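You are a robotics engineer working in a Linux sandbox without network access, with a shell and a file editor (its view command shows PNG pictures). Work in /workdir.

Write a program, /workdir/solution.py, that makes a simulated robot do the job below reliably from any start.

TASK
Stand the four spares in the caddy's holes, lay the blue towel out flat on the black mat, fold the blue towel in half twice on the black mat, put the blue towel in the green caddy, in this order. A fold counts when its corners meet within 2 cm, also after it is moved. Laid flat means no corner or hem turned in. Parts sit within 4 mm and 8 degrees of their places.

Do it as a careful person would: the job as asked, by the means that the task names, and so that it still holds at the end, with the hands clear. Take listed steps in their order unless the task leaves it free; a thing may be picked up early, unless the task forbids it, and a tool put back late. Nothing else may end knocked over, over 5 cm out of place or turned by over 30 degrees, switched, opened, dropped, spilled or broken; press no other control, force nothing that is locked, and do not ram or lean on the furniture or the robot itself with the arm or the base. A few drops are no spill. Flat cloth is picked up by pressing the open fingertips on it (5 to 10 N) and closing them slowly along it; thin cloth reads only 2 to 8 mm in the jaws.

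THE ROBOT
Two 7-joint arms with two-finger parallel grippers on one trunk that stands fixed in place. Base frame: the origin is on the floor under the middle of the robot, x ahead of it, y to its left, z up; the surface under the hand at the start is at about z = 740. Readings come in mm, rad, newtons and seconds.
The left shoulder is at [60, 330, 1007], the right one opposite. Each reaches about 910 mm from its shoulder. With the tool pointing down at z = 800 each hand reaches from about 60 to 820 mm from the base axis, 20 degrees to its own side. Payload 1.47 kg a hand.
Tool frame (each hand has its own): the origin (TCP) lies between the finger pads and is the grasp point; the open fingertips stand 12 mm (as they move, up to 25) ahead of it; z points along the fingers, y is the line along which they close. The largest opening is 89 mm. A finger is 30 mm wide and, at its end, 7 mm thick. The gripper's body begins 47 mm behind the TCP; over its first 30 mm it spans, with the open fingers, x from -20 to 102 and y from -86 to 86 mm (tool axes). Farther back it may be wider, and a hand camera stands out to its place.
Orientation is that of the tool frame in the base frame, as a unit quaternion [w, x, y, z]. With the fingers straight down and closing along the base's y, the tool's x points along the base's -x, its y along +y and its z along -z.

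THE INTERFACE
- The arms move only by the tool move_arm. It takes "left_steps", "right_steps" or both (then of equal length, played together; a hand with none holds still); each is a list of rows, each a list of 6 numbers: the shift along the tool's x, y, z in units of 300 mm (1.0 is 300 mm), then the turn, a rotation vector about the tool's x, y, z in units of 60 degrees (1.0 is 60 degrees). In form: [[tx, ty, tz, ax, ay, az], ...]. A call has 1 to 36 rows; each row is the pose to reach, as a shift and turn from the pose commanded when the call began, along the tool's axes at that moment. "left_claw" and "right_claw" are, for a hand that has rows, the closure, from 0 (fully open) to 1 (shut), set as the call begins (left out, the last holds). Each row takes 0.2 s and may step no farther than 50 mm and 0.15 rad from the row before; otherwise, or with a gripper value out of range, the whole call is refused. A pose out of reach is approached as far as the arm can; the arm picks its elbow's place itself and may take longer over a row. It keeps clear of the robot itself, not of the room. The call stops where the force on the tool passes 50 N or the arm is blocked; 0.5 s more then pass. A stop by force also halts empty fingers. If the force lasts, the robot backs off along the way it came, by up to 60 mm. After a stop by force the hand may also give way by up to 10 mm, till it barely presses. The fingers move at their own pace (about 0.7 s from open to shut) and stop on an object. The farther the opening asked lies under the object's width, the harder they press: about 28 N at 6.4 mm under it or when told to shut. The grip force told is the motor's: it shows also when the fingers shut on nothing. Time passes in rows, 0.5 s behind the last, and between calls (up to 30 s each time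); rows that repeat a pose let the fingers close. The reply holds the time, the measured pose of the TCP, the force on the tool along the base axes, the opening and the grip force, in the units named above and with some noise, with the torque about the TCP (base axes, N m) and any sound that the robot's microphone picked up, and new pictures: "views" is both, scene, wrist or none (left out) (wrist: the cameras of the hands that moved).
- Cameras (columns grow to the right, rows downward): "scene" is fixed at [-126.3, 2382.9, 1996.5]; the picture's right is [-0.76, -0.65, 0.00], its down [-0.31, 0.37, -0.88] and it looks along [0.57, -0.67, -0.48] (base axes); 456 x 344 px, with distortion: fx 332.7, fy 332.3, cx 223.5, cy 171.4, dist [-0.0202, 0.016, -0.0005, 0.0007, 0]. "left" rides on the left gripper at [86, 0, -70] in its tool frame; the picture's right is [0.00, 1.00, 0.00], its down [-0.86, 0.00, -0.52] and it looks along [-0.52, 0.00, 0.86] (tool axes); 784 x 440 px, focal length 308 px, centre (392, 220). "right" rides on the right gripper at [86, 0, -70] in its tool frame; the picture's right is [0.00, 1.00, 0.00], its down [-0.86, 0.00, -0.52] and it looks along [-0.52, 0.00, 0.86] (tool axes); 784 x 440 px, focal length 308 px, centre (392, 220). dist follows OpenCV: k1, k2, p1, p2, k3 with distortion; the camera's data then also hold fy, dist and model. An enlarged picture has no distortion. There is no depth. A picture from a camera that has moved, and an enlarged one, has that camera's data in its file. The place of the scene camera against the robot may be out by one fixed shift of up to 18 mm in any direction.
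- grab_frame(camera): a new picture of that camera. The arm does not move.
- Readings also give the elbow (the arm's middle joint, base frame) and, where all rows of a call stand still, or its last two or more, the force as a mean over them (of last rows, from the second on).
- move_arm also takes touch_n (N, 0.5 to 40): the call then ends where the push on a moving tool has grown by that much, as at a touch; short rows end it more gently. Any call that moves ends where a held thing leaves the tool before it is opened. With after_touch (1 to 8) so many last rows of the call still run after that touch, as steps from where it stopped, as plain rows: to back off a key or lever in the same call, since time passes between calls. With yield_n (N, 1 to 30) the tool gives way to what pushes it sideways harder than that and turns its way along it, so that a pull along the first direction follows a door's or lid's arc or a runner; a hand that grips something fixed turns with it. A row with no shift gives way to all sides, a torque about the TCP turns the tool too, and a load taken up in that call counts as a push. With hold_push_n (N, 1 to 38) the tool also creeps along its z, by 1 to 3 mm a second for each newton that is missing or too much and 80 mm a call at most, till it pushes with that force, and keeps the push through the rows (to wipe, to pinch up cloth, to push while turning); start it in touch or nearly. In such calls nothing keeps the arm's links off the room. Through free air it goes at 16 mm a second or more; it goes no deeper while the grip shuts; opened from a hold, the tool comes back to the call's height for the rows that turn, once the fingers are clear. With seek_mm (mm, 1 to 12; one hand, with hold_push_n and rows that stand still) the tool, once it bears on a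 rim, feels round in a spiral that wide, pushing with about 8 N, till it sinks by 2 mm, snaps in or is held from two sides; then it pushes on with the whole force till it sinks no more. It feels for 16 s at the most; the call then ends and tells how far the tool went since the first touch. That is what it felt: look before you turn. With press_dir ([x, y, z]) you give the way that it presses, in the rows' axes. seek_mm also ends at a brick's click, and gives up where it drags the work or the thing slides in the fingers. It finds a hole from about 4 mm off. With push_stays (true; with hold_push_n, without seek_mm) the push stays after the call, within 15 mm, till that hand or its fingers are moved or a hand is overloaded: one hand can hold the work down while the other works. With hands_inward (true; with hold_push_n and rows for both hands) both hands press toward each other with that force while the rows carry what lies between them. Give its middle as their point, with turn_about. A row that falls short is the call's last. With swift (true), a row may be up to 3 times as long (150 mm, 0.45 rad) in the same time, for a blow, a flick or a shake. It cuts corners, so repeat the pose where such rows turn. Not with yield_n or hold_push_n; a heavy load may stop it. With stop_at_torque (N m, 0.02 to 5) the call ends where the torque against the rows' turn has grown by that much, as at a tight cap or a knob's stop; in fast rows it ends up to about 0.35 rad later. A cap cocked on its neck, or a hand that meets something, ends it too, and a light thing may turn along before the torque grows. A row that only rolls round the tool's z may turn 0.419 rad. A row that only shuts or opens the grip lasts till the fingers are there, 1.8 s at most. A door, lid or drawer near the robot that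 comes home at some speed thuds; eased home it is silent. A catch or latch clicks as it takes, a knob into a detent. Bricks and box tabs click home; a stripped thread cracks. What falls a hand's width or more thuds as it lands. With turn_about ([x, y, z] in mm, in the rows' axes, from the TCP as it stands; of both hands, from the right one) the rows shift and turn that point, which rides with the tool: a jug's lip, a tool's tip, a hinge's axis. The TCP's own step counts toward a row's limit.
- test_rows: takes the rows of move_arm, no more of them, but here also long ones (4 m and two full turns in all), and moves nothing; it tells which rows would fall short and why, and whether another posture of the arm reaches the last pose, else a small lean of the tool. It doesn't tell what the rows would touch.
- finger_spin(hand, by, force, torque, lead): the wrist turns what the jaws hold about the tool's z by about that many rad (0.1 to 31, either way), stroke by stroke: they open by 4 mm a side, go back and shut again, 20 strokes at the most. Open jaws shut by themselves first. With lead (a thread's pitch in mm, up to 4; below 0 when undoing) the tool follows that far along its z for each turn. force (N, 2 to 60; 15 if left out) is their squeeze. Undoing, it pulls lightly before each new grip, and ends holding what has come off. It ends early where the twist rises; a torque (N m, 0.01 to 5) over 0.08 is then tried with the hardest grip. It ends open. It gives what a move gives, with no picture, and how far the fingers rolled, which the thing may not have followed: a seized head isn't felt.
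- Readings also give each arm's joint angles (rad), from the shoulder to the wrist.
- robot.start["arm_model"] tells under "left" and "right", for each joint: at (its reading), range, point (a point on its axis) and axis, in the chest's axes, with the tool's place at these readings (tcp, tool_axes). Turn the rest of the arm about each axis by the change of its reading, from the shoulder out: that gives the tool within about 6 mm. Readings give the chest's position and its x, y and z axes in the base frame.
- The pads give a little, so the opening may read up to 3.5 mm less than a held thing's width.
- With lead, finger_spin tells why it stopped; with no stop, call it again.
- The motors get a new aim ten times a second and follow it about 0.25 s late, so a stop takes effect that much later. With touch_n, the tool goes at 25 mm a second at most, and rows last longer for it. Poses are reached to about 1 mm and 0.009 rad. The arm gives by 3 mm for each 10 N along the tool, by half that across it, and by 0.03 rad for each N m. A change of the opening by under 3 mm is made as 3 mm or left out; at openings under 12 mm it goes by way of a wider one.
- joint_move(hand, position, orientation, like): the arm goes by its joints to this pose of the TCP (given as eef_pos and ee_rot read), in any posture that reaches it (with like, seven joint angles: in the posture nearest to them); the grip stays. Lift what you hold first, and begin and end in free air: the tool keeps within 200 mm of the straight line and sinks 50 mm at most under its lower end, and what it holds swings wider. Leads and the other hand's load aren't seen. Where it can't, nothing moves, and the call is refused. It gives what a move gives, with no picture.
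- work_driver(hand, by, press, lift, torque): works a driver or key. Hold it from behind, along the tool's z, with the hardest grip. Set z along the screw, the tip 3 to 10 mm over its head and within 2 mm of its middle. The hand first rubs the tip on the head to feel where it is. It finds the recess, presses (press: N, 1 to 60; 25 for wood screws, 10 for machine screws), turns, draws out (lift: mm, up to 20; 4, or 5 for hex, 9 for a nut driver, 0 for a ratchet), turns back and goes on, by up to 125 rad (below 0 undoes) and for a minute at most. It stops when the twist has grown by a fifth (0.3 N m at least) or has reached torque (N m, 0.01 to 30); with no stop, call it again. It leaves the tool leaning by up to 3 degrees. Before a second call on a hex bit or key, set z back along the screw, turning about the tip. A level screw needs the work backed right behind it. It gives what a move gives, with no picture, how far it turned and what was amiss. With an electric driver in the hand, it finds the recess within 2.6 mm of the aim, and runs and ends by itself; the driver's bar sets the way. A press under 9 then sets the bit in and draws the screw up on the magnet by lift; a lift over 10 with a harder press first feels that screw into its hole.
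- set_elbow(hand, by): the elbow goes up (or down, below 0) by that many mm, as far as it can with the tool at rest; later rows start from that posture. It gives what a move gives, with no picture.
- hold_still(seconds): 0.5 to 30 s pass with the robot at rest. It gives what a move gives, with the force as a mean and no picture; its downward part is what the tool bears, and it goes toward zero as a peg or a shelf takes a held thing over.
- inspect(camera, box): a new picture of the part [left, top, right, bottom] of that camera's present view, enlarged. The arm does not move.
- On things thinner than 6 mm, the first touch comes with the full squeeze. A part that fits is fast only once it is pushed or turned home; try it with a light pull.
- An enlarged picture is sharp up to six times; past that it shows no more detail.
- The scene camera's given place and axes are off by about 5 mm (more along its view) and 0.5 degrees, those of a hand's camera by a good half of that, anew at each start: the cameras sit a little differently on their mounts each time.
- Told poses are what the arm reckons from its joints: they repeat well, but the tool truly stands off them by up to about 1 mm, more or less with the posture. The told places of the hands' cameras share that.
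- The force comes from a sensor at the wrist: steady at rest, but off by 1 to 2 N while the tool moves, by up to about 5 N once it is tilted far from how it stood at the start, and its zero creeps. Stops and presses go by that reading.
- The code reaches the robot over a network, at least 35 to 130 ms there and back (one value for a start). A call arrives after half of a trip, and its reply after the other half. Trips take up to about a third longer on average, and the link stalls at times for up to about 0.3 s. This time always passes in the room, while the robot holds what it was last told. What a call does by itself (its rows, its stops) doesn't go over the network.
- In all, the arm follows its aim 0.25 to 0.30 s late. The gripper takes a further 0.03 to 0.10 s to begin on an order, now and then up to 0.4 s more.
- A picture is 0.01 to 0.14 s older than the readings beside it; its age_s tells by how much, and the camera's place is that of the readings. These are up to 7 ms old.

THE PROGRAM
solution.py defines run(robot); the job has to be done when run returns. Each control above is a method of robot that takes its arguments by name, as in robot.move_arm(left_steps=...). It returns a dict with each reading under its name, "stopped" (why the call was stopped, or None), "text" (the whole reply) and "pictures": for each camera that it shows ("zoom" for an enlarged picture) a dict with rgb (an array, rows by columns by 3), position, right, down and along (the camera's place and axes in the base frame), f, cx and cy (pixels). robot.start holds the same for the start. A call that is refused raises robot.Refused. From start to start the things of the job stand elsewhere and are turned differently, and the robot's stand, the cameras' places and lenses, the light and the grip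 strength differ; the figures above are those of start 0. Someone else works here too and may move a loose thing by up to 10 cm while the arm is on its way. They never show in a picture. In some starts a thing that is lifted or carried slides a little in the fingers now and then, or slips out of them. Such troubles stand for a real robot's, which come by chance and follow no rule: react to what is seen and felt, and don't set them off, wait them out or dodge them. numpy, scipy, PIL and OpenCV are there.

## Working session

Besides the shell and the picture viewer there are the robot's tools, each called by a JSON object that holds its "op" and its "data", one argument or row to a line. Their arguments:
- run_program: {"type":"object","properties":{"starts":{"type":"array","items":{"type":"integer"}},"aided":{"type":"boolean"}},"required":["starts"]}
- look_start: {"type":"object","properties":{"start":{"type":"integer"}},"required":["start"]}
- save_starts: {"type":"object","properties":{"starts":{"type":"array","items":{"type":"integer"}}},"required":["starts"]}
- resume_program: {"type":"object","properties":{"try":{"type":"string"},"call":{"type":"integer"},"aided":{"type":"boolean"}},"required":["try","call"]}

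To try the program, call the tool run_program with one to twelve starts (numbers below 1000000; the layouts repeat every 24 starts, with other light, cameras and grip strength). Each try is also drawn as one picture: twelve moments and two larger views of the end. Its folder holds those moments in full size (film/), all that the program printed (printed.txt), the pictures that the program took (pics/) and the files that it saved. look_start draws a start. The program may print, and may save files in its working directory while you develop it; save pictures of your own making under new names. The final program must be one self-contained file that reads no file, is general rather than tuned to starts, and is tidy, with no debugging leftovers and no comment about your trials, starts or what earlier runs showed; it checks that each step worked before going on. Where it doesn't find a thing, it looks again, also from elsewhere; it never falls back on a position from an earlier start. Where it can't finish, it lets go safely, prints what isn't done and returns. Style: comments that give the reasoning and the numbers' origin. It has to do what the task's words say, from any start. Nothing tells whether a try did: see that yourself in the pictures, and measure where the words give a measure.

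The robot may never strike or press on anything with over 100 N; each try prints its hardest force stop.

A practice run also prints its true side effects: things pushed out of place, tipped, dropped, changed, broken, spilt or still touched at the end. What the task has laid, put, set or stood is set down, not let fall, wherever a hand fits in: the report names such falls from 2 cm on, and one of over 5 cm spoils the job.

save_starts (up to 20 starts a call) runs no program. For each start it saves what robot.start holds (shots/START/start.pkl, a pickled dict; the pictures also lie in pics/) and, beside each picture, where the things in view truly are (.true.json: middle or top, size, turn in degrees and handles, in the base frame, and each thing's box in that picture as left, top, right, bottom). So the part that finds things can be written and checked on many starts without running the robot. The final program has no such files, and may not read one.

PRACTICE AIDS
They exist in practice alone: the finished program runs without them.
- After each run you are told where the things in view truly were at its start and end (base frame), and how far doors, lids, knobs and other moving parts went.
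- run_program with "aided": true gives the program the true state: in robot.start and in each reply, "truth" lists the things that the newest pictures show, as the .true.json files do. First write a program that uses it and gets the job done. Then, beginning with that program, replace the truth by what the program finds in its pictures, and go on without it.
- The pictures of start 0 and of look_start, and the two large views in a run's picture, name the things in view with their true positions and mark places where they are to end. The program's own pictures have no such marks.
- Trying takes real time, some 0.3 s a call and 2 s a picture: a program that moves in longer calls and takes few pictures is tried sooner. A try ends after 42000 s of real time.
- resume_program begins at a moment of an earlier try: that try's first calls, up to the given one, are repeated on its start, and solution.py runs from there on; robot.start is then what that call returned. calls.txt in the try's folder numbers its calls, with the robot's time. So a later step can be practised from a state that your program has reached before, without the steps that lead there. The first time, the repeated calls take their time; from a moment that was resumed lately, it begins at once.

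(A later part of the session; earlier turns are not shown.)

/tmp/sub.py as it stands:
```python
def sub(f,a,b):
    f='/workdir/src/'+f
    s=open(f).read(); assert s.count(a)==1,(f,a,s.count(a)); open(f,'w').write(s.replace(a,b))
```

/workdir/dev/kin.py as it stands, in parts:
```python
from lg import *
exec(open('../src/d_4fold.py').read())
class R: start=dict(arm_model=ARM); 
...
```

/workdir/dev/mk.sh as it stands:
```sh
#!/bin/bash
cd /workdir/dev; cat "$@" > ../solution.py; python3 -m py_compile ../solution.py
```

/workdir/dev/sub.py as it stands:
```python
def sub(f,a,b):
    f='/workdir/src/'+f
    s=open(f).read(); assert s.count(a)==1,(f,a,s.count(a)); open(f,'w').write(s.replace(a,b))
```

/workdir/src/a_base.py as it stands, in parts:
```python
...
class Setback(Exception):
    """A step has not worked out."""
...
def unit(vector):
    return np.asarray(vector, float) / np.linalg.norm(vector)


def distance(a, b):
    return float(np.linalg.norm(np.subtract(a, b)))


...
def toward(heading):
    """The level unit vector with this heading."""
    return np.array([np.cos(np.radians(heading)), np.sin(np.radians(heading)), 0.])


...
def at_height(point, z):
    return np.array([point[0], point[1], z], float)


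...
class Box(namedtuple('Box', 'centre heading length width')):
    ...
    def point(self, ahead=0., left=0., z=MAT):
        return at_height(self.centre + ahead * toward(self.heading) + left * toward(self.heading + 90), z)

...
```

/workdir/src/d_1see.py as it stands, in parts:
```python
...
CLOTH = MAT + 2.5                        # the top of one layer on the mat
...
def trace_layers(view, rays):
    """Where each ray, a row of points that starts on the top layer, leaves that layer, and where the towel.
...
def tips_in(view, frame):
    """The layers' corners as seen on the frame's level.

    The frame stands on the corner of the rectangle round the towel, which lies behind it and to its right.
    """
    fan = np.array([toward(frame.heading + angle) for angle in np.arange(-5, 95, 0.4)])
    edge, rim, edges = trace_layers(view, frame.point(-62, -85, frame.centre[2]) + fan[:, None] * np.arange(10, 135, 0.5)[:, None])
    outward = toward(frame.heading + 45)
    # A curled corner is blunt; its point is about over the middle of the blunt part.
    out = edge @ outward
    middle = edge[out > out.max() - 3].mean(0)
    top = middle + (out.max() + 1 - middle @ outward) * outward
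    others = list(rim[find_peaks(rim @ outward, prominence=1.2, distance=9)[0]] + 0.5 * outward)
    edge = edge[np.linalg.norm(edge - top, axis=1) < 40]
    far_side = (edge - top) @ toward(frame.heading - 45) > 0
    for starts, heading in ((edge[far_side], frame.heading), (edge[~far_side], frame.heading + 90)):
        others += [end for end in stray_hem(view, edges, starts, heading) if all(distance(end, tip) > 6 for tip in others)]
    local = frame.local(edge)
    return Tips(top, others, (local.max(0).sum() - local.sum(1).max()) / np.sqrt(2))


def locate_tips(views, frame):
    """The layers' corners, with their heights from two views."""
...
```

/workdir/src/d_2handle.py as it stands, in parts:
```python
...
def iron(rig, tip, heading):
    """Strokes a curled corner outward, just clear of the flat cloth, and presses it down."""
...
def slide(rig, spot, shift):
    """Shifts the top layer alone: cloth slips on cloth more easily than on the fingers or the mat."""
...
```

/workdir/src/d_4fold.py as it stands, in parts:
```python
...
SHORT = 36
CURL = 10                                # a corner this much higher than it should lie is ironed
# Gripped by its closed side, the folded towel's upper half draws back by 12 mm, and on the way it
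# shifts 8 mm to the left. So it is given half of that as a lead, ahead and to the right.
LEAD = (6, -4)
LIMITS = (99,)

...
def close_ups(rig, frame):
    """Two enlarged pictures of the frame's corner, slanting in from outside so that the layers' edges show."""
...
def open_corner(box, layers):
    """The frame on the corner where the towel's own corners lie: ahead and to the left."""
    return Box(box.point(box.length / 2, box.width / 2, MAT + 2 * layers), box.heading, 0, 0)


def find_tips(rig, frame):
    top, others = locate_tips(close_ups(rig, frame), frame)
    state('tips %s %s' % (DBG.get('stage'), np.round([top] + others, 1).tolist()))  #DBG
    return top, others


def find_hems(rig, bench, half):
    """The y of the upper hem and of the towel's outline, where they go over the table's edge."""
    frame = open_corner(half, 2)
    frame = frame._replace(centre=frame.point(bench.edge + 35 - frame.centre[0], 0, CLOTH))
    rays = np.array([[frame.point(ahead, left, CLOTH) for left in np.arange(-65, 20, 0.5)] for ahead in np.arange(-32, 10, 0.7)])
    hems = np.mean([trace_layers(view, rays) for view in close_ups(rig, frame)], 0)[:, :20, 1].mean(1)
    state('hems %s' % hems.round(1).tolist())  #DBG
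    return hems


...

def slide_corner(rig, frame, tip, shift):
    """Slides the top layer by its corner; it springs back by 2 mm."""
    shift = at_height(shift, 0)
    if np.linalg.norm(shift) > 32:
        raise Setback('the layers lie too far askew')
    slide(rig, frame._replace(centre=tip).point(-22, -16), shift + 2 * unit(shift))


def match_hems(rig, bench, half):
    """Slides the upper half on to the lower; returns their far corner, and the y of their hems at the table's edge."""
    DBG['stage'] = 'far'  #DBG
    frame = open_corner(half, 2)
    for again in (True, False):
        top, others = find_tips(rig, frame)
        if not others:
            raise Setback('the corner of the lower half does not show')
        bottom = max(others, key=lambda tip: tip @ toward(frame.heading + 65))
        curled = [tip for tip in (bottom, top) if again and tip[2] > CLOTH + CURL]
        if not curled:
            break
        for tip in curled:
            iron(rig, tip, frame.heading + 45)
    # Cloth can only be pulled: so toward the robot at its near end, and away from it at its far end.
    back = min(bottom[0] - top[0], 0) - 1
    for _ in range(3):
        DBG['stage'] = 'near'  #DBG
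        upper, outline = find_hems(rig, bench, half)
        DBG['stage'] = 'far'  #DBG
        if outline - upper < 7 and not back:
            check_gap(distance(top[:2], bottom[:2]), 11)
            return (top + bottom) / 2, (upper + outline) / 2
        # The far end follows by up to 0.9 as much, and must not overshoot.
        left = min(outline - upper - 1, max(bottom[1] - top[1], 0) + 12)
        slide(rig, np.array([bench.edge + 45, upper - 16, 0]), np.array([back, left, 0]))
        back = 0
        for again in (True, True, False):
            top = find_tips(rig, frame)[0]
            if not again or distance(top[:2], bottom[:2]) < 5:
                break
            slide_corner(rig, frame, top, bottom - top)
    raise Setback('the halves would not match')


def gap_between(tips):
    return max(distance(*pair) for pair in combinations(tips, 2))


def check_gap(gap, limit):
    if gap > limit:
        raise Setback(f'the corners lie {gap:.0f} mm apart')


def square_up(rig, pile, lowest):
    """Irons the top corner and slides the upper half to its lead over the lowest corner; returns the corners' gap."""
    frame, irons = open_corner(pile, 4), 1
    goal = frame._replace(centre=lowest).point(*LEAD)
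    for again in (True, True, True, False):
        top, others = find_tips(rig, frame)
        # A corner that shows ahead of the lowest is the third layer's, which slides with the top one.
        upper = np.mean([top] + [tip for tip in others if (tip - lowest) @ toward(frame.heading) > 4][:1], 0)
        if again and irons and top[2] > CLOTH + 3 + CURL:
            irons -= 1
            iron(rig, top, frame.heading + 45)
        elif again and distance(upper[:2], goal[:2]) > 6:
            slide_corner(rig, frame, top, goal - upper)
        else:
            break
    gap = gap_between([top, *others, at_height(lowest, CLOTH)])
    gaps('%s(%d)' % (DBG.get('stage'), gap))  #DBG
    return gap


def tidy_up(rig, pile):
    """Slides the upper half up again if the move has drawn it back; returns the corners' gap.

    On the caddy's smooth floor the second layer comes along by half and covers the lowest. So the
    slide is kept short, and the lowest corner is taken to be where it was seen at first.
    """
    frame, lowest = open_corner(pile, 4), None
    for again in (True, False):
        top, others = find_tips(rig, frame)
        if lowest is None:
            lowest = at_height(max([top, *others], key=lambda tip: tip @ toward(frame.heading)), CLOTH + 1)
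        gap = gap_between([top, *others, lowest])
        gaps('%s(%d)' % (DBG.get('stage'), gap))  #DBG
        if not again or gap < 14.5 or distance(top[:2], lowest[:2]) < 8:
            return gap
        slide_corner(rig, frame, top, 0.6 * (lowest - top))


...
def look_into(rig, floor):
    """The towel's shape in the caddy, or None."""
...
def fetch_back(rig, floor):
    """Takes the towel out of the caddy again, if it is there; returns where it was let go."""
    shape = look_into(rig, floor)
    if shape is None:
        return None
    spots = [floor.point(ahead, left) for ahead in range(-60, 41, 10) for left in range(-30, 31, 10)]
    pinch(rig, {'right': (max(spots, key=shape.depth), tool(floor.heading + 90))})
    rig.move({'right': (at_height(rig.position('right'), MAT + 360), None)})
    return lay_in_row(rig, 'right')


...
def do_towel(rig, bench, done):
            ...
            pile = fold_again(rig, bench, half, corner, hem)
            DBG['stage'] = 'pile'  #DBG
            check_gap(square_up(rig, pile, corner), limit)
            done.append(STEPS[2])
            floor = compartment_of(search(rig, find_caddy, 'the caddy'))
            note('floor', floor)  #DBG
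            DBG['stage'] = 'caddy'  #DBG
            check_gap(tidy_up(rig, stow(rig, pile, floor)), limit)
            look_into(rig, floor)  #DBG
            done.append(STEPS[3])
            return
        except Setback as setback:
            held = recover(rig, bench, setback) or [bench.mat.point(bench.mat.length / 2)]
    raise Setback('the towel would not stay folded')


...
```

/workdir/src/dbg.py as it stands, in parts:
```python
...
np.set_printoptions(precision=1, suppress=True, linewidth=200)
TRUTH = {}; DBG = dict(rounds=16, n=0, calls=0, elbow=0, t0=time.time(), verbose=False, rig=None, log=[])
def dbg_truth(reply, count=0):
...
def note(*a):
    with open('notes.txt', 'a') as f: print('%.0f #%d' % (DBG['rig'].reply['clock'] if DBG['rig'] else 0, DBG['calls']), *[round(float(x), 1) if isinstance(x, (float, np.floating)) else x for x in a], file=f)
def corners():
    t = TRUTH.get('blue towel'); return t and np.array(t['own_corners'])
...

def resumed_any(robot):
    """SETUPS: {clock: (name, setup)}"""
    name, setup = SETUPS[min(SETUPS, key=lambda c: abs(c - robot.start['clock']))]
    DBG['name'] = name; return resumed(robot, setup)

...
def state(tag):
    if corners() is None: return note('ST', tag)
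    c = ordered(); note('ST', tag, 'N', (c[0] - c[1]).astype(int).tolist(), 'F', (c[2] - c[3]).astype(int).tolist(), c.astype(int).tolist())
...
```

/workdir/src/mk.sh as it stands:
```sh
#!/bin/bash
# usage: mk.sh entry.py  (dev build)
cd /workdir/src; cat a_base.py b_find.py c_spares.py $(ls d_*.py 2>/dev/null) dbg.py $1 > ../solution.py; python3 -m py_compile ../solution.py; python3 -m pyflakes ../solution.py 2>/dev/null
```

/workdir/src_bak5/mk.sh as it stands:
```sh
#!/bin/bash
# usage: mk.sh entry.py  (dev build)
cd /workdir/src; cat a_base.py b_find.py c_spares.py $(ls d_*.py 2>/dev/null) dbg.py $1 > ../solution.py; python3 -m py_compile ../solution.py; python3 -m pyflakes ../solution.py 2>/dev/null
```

```bash
cd /workdir && cat > /tmp/e.py <<'E'
exec(open('/workdir/dev/sub.py').read())
sub('d_1see.py', """    others = list(rim[find_peaks(rim @ outward, prominence=1.2, distance=9)[0]] + 0.5 * outward)
""", """    out = rim @ outward
    others = list(rim[find_peaks(out, height=out.max() - 35, prominence=1.2, distance=9)[0]] + 0.5 * outward)
""")
F='d_4fold.py'
sub(F, """    top, others = locate_tips(close_ups(rig, frame), frame)
    state('tips %s %s' % (DBG.get('stage'), np.round([top] + others, 1).tolist()))  #DBG
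    return top, others
""", """    tips = locate_tips(close_ups(rig, frame), frame)
    state('tips %s %s' % (DBG.get('stage'), np.round([tips.top] + tips.others, 1).tolist())); note('blunt', tips.blunt)  #DBG
    return tips
""")
sub(F, "np.mean([trace_layers(view, rays) for view", "np.mean([trace_layers(view, rays)[:2] for view")
sub(F, """CURL = 10                                # a corner this much higher than it should lie is ironed
""", """CURL = 10                                # a corner this much higher than it should lie is ironed
BLUNT = 10.5                             # a curled corner falls up to 9 mm short of its point, a dog-ear more
""")
sub(F, """    \"\"\"Slides the top layer by its corner; it springs back by 2 mm.\"\"\"
    shift = at_height(shift, 0)
    if np.linalg.norm(shift) > 32:
        raise Setback('the layers lie too far askew')
    slide(rig, frame._replace(centre=tip).point(-22, -16), shift + 2 * unit(shift))
""", """    \"\"\"Slides the top layer by its corner. It springs back by a millimetre for each layer of the pile.\"\"\"
    shift = at_height(shift, 0)
    if np.linalg.norm(shift) > 32:
        raise Setback('the layers lie too far askew')
    slide(rig, frame._replace(centre=tip).point(-22, -16), shift + layers * unit(shift))
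""")
sub(F, "def slide_corner(rig, frame, tip, shift):", "def slide_corner(rig, frame, layers, tip, shift):")
sub(F, """        top, others = find_tips(rig, frame)
        if not others:
            raise Setback('the corner of the lower half does not show')
        bottom = max(others, key=lambda tip: tip @ toward(frame.heading + 65))
        curled = [tip for tip in (bottom, top) if again and tip[2] > CLOTH + CURL]
        if not curled:
            break
        for tip in curled:
            iron(rig, tip, frame.heading + 45)
""", """        top, others, blunt = find_tips(rig, frame)
        if not others:
            raise Setback('the corner of the lower half does not show')
        bottom = max(others, key=lambda tip: tip @ toward(frame.heading + 65))
        curled = [tip for tip in (bottom, top) if tip[2] > CLOTH + CURL or tip is top and blunt > BLUNT]
        if not (again and curled):
            break
        for tip in curled:
            iron(rig, tip, frame.heading + 45)
    if blunt > BLUNT:
        raise Setback('a corner has turned under')
""")
sub(F, """            top = find_tips(rig, frame)[0]
""", """            top = find_tips(rig, frame).top
""")
sub(F, "slide_corner(rig, frame, top, bottom - top)", "slide_corner(rig, frame, 2, top, bottom - top)")
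sub(F, """    frame, irons = open_corner(pile, 4), 1
    goal = frame._replace(centre=lowest).point(*LEAD)
    for again in (True, True, True, False):
        top, others = find_tips(rig, frame)
""", """    frame, irons = open_corner(pile, 4), 1
    goal, second = frame._replace(centre=lowest).point(*LEAD), at_height(lowest, CLOTH + 3)
    for again in (True, True, True, False):
        top, others, blunt = tips = find_tips(rig, frame)
""")
sub(F, """        if again and irons and top[2] > CLOTH + 3 + CURL:""", """        if again and irons and (top[2] > CLOTH + 3 + CURL or blunt > BLUNT):""")
sub(F, """            slide_corner(rig, frame, top, goal - upper)
        else:
            break
    gap = gap_between([top, *others, at_height(lowest, CLOTH)])
""", """            slide_corner(rig, frame, 4, top, goal - upper)
            second = second + 0.4 * at_height(goal - upper, 0)      # the second layer may come along unseen
        else:
            break
    gap = gap_of(tips, at_height(lowest, CLOTH), second)
""")
sub(F, """def gap_between(tips):
    return max(distance(*pair) for pair in combinations(tips, 2))
""", """def gap_of(tips, *hidden):
    \"\"\"The greatest distance between two corners. A blunt one is less surely placed, and counts for more.\"\"\"
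    pairs = combinations([tips.top, *tips.others, *hidden], 2)
    return max(distance(*pair) for pair in pairs) + 2 * max(tips.blunt - 7, 0)
""")
sub(F, """        top, others = find_tips(rig, frame)
        if lowest is None:""", """        top, others, _ = tips = find_tips(rig, frame)
        if lowest is None:""")
sub(F, "gap = gap_between([top, *others, lowest])", "gap = gap_of(tips, lowest)")
sub(F, "slide_corner(rig, frame, top, 0.6 * (lowest - top))", "slide_corner(rig, frame, 4, top, 0.55 * (lowest - top))")
sub(F, "range(-60, 41, 10) for left", "range(-40, 41, 10) for left")
sub(F, "LIMITS = (99,)", "LIMITS = (25, 99)")
sub(F, """            look_into(rig, floor)  #DBG
""", """            look_into(rig, floor); check_gap(50, limit)  #DBG
""")
E
python3 /tmp/e.py; cd src; sed -i "s/^def resumed_any/def gap_between(P): return max(distance(p, q) for p in P for q in P)\ndef resumed_any/" dbg.py; ./mk.sh none.py; cat c_spares.py | sed -n 1,400p
```

```text
# ---------------------------------------------------------------------------------- the bench

# From 430 mm up a camera takes in 600 by 1100 mm; its fingers hide only what is nearer than x = 540.
LOOKOUT = {hand: np.array([600., 200. * SIDE[hand], MAT + 430]) for hand in HANDS}
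# Other viewpoints, as offsets from the first.
ELSEWHERE = np.array([[0, 0, 0], [70, 0, -40], [-40, 90, -20], [50, 170, -50], [40, -110, -30]], float)


def park(rig, hand):
    """Draws a hand back toward its shoulder, out of the other's way."""
    rig.move({hand: (np.array([450., 330. * SIDE[hand] - 60 * (hand == 'right') * SIDE[hand], 1120.]), tool(0, LOOK_DOWN))})


def look_from(rig, hand, eye, axes=tool(0, LOOK_DOWN), jaws=None):
    rig.move({hand: looking(eye, axes)}, jaws, rest=1)
    return rig.view(hand)


def search(rig, finder, what):
    """Applies a finder to the right camera's view of the bench, from one place after another."""
    for offset in ELSEWHERE:
        found = finder(look_from(rig, 'right', LOOKOUT['right'] + offset, jaws=WIDE))
        if found is not None:
            return found
    raise Setback(f'{what} is not to be seen')


def set_up(rig):
    """Brings both cameras over the bench, calibrates them and returns the bench."""
    for hand in HANDS:
        rig.posture(hand, looking(LOOKOUT[hand]))
    views = {hand: rig.view(hand) for hand in HANDS}
    for hand in HANDS:
        rig.calibrate(hand, [View(rig.robot.start['pictures'][hand]), views[hand]])
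    park(rig, 'left')
    # The bench as a whole is grey enough to find the mat by; the mat then gives the exact balance.
    rig.gains['right'] = white_balance(views['right'], around(LOOKOUT['right'] + [90, 150, 0], 400))
    mat = search(rig, find_mat, 'the mat')
    rig.gains = {hand: white_balance(views[hand], mat) for hand in HANDS}
    note('SETUP', repr(dict(mat=[mat.centre.round(1).tolist(), *np.round(mat[1:], 1).tolist()], shift={h: v.round(2).tolist() for h, v in rig.shift.items()}, gains={h: v.round(3).tolist() for h, v in rig.gains.items()})))  #DBG
    return Bench(mat, find_edge(rig.view('right'), mat))


# ---------------------------------------------------------------------------------- the spares

LEAN = 25                     # with this lean the arm reaches the block, and the camera sees the hole
CLEAR = MAT + 135             # at this height of the TCP the fingers pass over every standing spare
PROBES = ((0, 0), (-1.2, 0.5), (1.2, 0.5), (0, 1.2), (-1.2, -0.7), (1.2, -0.7), (-2.4, 0), (2.4, 0), (0, -1.2), (0, 0))
ROOM = 14                     # the jaws open this much wider than a spare to go down round it


def clearance(point, axes, opening, others):
    """The least gap between the gripper and other spares, given as {spare: place}."""
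    # A finger is 8 mm thick at its tip and its links stand out more and more toward the body.
    shell = [(x, side * (opening / 2 + out), z) for side in (1, -1) for x in (-15, 0, 15)
             for z, out in ((20, 0), (20, 8), (0, 9), (-12, 14), (-25, 24), (-40, 40))]
    shell += [(x, y, z) for x in (-20, 20, 60, 102) for y in range(-60, 61, 30) for z in (-47, -77)]
    shell = point + np.array(shell) @ axes.T
    gap = 50.
    for spare, place in others.items():
        way = toward(place.heading) if place.lying else UP
        along = (shell - place.foot) @ way
        beside = np.linalg.norm(shell - place.foot - along[:, None] * way, axis=1) - spare.rings[-1][0] - 3 * (spare is PHIAL)
        gap = min(gap, np.maximum(beside, np.maximum(along - spare.height, -along)).min())
    return gap


def grasp_of(spare, place, heading):
    """The spare is held by the ends of the pads, 14 mm ahead of the TCP."""
    axes = tool(heading, LEAN)
    return place.foot + spare.grip * UP - 14 * axes[:, 2], axes


def best_heading(rig, spare, place, others):
    """The heading that leaves the fingers most room, else the easiest, and that room."""
    easy = bearing('right', place.foot) / 2
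    if spare is CARTON:
        headings = [wrap(place.heading, 90) + quarter for quarter in (-90, 0, 90)]
    else:
        headings = range(-40, 81, 10)
    rooms = {heading: clearance(*grasp_of(spare, place, heading), spare.width + ROOM, others)
             for heading in headings
             if -50 <= heading <= 85 and rig.reaches('right', grasp_of(spare, place, heading))}
    if not rooms:
        return easy, -50.
    heading = max(rooms, key=lambda heading: min(rooms[heading], 12) - 0.05 * abs(heading - easy))
    return heading, rooms[heading]


def look_down_on(rig, spare, place, others):
    """A spare's place from close above it; it may have been moved or have fallen over."""
    for _ in range(3):
        middle = at_height(middle_of(spare, place), CLEAR + 100)
        axes, area = tool(best_heading(rig, spare, place, others)[0], LEAN), around(middle, 110)
        place = find_below(look_from(rig, 'right', middle, axes, spare.width + ROOM), spare, area)
        if place is None or place.lying:              # glare is worst from straight above
            aslant = find_standing(look_from(rig, 'right', middle - [50, 0, 0], axes), spare, area)
            place = aslant if aslant and aslant.misfit < 1.2 else place
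        if place is None:
            raise Setback(f'the {spare.name} is no longer where it was')
        if distance(middle_of(spare, place)[:2], middle[:2]) < 8:
            break
    return place


def holds(rig, spare):
    return -1.8 < rig.opening('right') - spare.width < 3


def check_held(rig, spare):
    if not holds(rig, spare):
        raise Setback(f'the {spare.name} is not in the jaws')


def go_round(rig, spare, pose):
    """Lowers the open fingers on either side of a spare, gently, in case it has been moved."""
    rig.move({'right': pose}, step=5, touch_n=4)
    if rig.stopped:
        raise Setback(f'a finger met something beside the {spare.name}')


def close_on(rig, spare, point):
    """Closes the jaws; returns where the given point of the spare then is in the tool's frame."""
    # 3 mm under the width holds firmly and spares the carton.
    rig.grip('right', spare.width - 3)
    check_held(rig, spare)
    held = rig.axes('right').T @ (point - rig.position('right'))
    return held * [1, 0, 1]                        # the jaws have centred it


def pick(rig, spare, place, others):
    """Grips a standing spare; returns where its foot is in the tool's frame."""
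    point, axes = grasp_of(spare, place, best_heading(rig, spare, place, others)[0])
    rig.move({'right': (at_height(point, CLEAR), axes)})
    go_round(rig, spare, (point, axes))
    view = rig.view('right')
    seen = find_standing(view, spare, around(place.foot, 30))
    note('between', spare.name, seen and (seen.foot - place.foot, seen.misfit))  #DBG
    if seen is None or distance(seen.foot, place.foot) > 6:
        keep(view, 'not between', [place.foot], true=False)  #DBG
        raise Setback(f'the {spare.name} is not between the fingers')
    return close_on(rig, spare, place.foot)


def lower_to_touch(rig, depth, step=4):
    rig.move({'right': (rig.position('right') - depth * UP, None)}, step=step, touch_n=3)


def insert(rig, spare, held, caddy):
    """Carries the held spare to its hole and lets it down to the caddy's floor; returns the hole."""
    # The carton has to be square to its hole. The tube's is next to the wall, which the wrist
    # keeps off by leaning toward it.
    axes = tool(caddy.box.heading - 20 * (spare is TUBE), LEAN)

    def over(point, z):
        return at_height(point, z) - axes @ held, axes

    def foot():
        return rig.position('right') + rig.axes('right') @ held

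    high = MAT + PHIAL.height + 10
    front = -55 * toward(caddy.box.heading)
    hole = caddy.holes[spare]
    rig.rise('right', high - foot()[2])
    rig.move({'right': [over(hole + front, high), over(hole + front, BLOCK_TOP + 25)]}, rest=2)
    check_held(rig, spare)
    hole = find_hole(rig.view('right'), Caddy(caddy.box, around(hole, 24), None), spare)
    if hole is None:
        raise Setback(f'the hole for the {spare.name} is no longer where it was')
    rig.move({'right': [over(hole, BLOCK_TOP + 25), over(hole, BLOCK_TOP + 12)]}, rest=1)
    # The arm misses a pose by up to 1 mm and half a degree, and the hole is only 0.7 mm wider a side.
    # Rubbed round on the rim, a tall spare tilts in the jaws; so it is lifted between probes.
    for offset in PROBES:
        rig.move({'right': [(rig.position('right') + at_height(point, BLOCK_TOP + 3) - foot(), None)
                            for point in (foot(), hole[:2] + offset)]}, rest=1)
        lower_to_touch(rig, 10, 1.5)
        note('probe', spare.name, offset, foot() - hole, bool(rig.stopped))  #DBG
        check_held(rig, spare)
        if not rig.stopped:
            lower_to_touch(rig, foot()[2] - CADDY_FLOOR + 1.5)
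            break
    note('first touch', spare.name, foot() - hole, rig.opening('right'))  #DBG
    if rig.stopped and foot()[2] > CADDY_FLOOR + 6:
        check_held(rig, spare)
        rig.play({'right': [rig.pose('right')] * 4}, hold_push_n=6, seek_mm=4,
                 press_dir=(rig.axes('right').T @ -UP).tolist())
        note('seek', foot() - hole, str(rig.stopped)[30:100])  #DBG
    check_held(rig, spare)
    # It may have slid in the jaws, so half of the hole's depth is taken as being in.
    if foot()[2] > BLOCK_TOP - 14:
        raise Setback(f'the {spare.name} did not go into its hole')
    return hole


def let_go(rig, spare, room=5):
    """Opens just enough to be free, as the gaps beside a seated spare are 14 mm, and draws off."""
    rig.grip('right', spare.width + room)
    rig.move({'right': (at_height(rig.position('right'), CLEAR + 5), None)}, step=25)


def put_back(rig, spare, pose):
    """Stands the held spare where it was taken from, so that it can be gripped afresh."""
    high = pose[0][2] + PHIAL.height + 10
    rig.move({'right': [(at_height(rig.position('right'), high), None), (at_height(pose[0], high), pose[1]),
                        raised(pose, 20)]})
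    lower_to_touch(rig, 30)
    let_go(rig, spare, ROOM)


def seat(rig, spare, place, others, caddy):
    held = pick(rig, spare, place, others)
    taken = rig.pose('right')
    try:
        hole = insert(rig, spare, held, caddy)
    except Setback:
        if holds(rig, spare):
            put_back(rig, spare, taken)
        raise
    let_go(rig, spare)
    # From straight above only its top shows, and that has to lie over the hole.
    view = look_from(rig, 'right', at_height(hole, CLEAR + 108), tool(caddy.box.heading - 20 * (spare is TUBE), LEAN))
    seen = find_standing(view, spare, around(hole, 36))
    note('seated', spare.name, seen and (seen.foot - hole, seen.misfit))  #DBG
    if seen is None or distance(seen.foot[:2], hole[:2]) > 7 + seen.misfit:       # glare on the block blurs its outline
        keep(view, 'not seated')  #DBG
        raise Setback(f'the {spare.name} does not stand in its hole')


WAIST = 35                    # this far from its foot, any of the spares is near its balance


def grip_lying(rig, spare, waist, axes, opening):
    """Grips a lying spare with the fingertips 3 mm over the mat; returns the pose."""
    pose = at_height(waist, MAT + 3 + 15 * abs(axes[2, 0])) - finger_length(spare.width) * axes[:, 2], axes
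    rig.move({'right': [raised(pose, 110), raised(pose, 45)]}, opening)
    go_round(rig, spare, pose)
    close_on(rig, spare, waist)
    return pose


def line_up(rig, spare, place, spot):
    """Lays a fallen spare on the spot, along the arm's bearing; returns its new place."""
    waist = place.foot + WAIST * toward(place.heading)
    easy = bearing('right', waist)
    axes = reach_down(rig, 'right', waist, easy + wrap(place.heading - easy, 180))
    if axes is None:
        raise Setback(f'the {spare.name} lies out of reach')
    # Where the reach keeps the jaws askew to it, they open wider and turn it as they close.
    askew = wrap(place.heading - heading_of(axes[:, 0]))
    slant = np.radians(min(abs(wrap(askew, 180)), 50))
    point = grip_lying(rig, spare, waist, axes, spare.width / np.cos(slant) + 30 * np.tan(slant) + ROOM)[0]
    swing = turn(UP, bearing('right', spot) - heading_of(axes[:, 0]))
    goal = at_height(spot, waist[2]) + swing @ (point - waist), swing @ axes
    rig.move({'right': [raised((point, axes), 50), raised(goal, 50), raised(goal, 8)]})
    lower_to_touch(rig, 9)
    check_held(rig, spare)
    let_go(rig, spare, ROOM)
    heading = bearing('right', spot) + 180 * (abs(askew) > 90)
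    return Place(at_height(spot, waist[2]) - WAIST * toward(heading), heading, True, 0.)


def stand_up(rig, spare, place):
    """Stands up a spare that lies along the arm's bearing, by a quarter turn of the wrist."""
    waist = place.foot + WAIST * toward(place.heading)
    easy = bearing('right', waist)
    # Leaning back by more than this, the camera would come too near the mat.
    first, last = (-20, 70) if abs(wrap(place.heading - easy)) < 90 else (60, -30)
    rest = outstretched('right', at_height(waist, CLEAR + 20), 10)
    rig.posture('right', rest)
    point, axes = grip_lying(rig, spare, waist, tool(easy, first), spare.width + ROOM)
    upright = tool(easy, last)
    goal = at_height(waist, MAT) - upright @ axes.T @ (place.foot - point), upright
    rig.move({'right': [raised((point, axes), 45), raised(goal, 35), raised(goal, 12)]})
    lower_to_touch(rig, 25)
    check_held(rig, spare)
    let_go(rig, spare, ROOM)
    rig.move({'right': rest})


def raise_fallen(rig, spare, place, others, mat, feet):
    """Stands a fallen spare up on the near part of the mat, where the hand can lean both ways."""
    # The ends of the tube and the carton look alike, but the foot stays near to where it was.
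    middle = middle_of(spare, place)
    if spare in (TUBE, CARTON) and (middle - feet.get(spare, place.foot)) @ toward(place.heading) < 0:
        place = place._replace(foot=2 * middle - place.foot, heading=place.heading + 180)
    spot = max((mat.point(-120, left) for left in (-70, -115, -25)),
               key=lambda spot: min([150] + [distance(spot, middle_of(*other)) for other in others.items()]))
    place = line_up(rig, spare, place, spot)
    feet[spare] = place.foot
    stand_up(rig, spare, place)


def survey_holes(rig):
    """Finds the caddy with the holes that are empty, and the spares that seem to stand in its block."""
    caddy = search(rig, find_caddy, 'the caddy')
    view = look_from(rig, 'right', caddy.block.point(-40, 10, CLEAR + 125))
    holes = {spare: find_hole(view, caddy, spare) for spare in SPARES}
    seated = [spare for spare in SPARES if find_standing(view, spare, caddy.block)]
    return caddy._replace(holes={spare: hole for spare, hole in holes.items() if hole is not None}), seated


def survey_spares(rig, mat, caddy, wanted):
    """Roughly where the wanted spares are. They may have been moved 100 mm, or have fallen on the way."""
    floor = compartment_of(caddy)
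    areas = (Box(mat.point(20), mat.heading, mat.length + 20, mat.width + 160),
             floor._replace(centre=floor.point(-8), length=floor.length - 36))
    places = {}

    def finder(view):
        for area, spare in product(areas, wanted):
            place = places.get(spare) or find_standing(view, spare, area) or spare is TUBE and find_lying(view, spare, area)
            if place:
                places[spare] = place
        keep(view, 'survey', [middle_of(s, p) for s, p in places.items()], true=False)  #DBG
        return places if len(places) == len(wanted) else None

    try:
        return search(rig, finder, 'a spare')
    except Setback:
        return places


def free_right_hand(rig):
    """Sets down what the right hand holds and rises clear of the spares."""
    if rig.reply['right_grip_force'] > 5 and rig.opening('right') > TUBE.width - 2:
        lower_to_touch(rig, max(rig.position('right')[2] - MAT - 25, 1))
    rig.grip('right', min(rig.opening('right') + 8, WIDE))
    rig.move({'right': (at_height(rig.position('right'), max(CLEAR + 40, rig.position('right')[2])), None)})


def stand_spares(rig, mat):
    """Seats one spare after another; returns the names of those that it could not."""
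    wanted, caddy = list(SPARES), None
    feet, fallen, setbacks = {}, set(), Counter()
    feet = DBG.get('feet', feet)  #DBG
    for _ in range(DBG.get('goes', 24)):
        spare = None
        try:
            if caddy is None:
                caddy, seated = survey_holes(rig)
            places = survey_spares(rig, mat, caddy, wanted)
            # One that has slipped from the jaws may have dropped into its hole.
            wanted = [spare for spare in wanted if spare not in seated or spare in places and spare in caddy.holes]
            if not wanted:
                break
            others = {spare: {s: p for s, p in places.items() if s is not spare} for spare in places}
            ready = [spare for spare in wanted if spare in places and spare in caddy.holes]
            if not ready:
                raise Setback('no spare with an empty hole is to be seen')
            # Take the first in order round which the fingers have 4 mm, else the one with most room.
            # The fallen need much room and so come last; one that keeps failing gives way to the others.
            spare = max(ready, key=lambda s: min(best_heading(rig, s, places[s], others[s])[1], 4)
                        - 100 * (s in fallen) - 20 * (setbacks[s] // 2))
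            place = look_down_on(rig, spare, places[spare], others[spare])
            note('place', spare.name, place.foot, place.heading, place.lying, place.misfit, TRUTH.get(spare.name, {}).get('centre'))  #DBG
            if not place.lying:
                feet[spare] = place.foot
                seat(rig, spare, place, others[spare], caddy)
                wanted.remove(spare)
            elif fallen | {spare} >= set(ready) or spare in fallen:
                raise_fallen(rig, spare, place, others[spare], mat, feet)
                fallen.discard(spare)
            else:
                fallen.add(spare)
        except Setback as setback:
            print(f'Trying again: {setback}.')
            note('SETBACK', setback)  #DBG
            caddy = None
            setbacks[spare] += 1
            free_right_hand(rig)
        if not wanted:
            break
    return [spare.name for spare in wanted]
```

```bash
cd /workdir/src && sed -i 's/rounds=16/rounds=20/' dbg.py && ./mk.sh none.py
```

```text
(no output)
```

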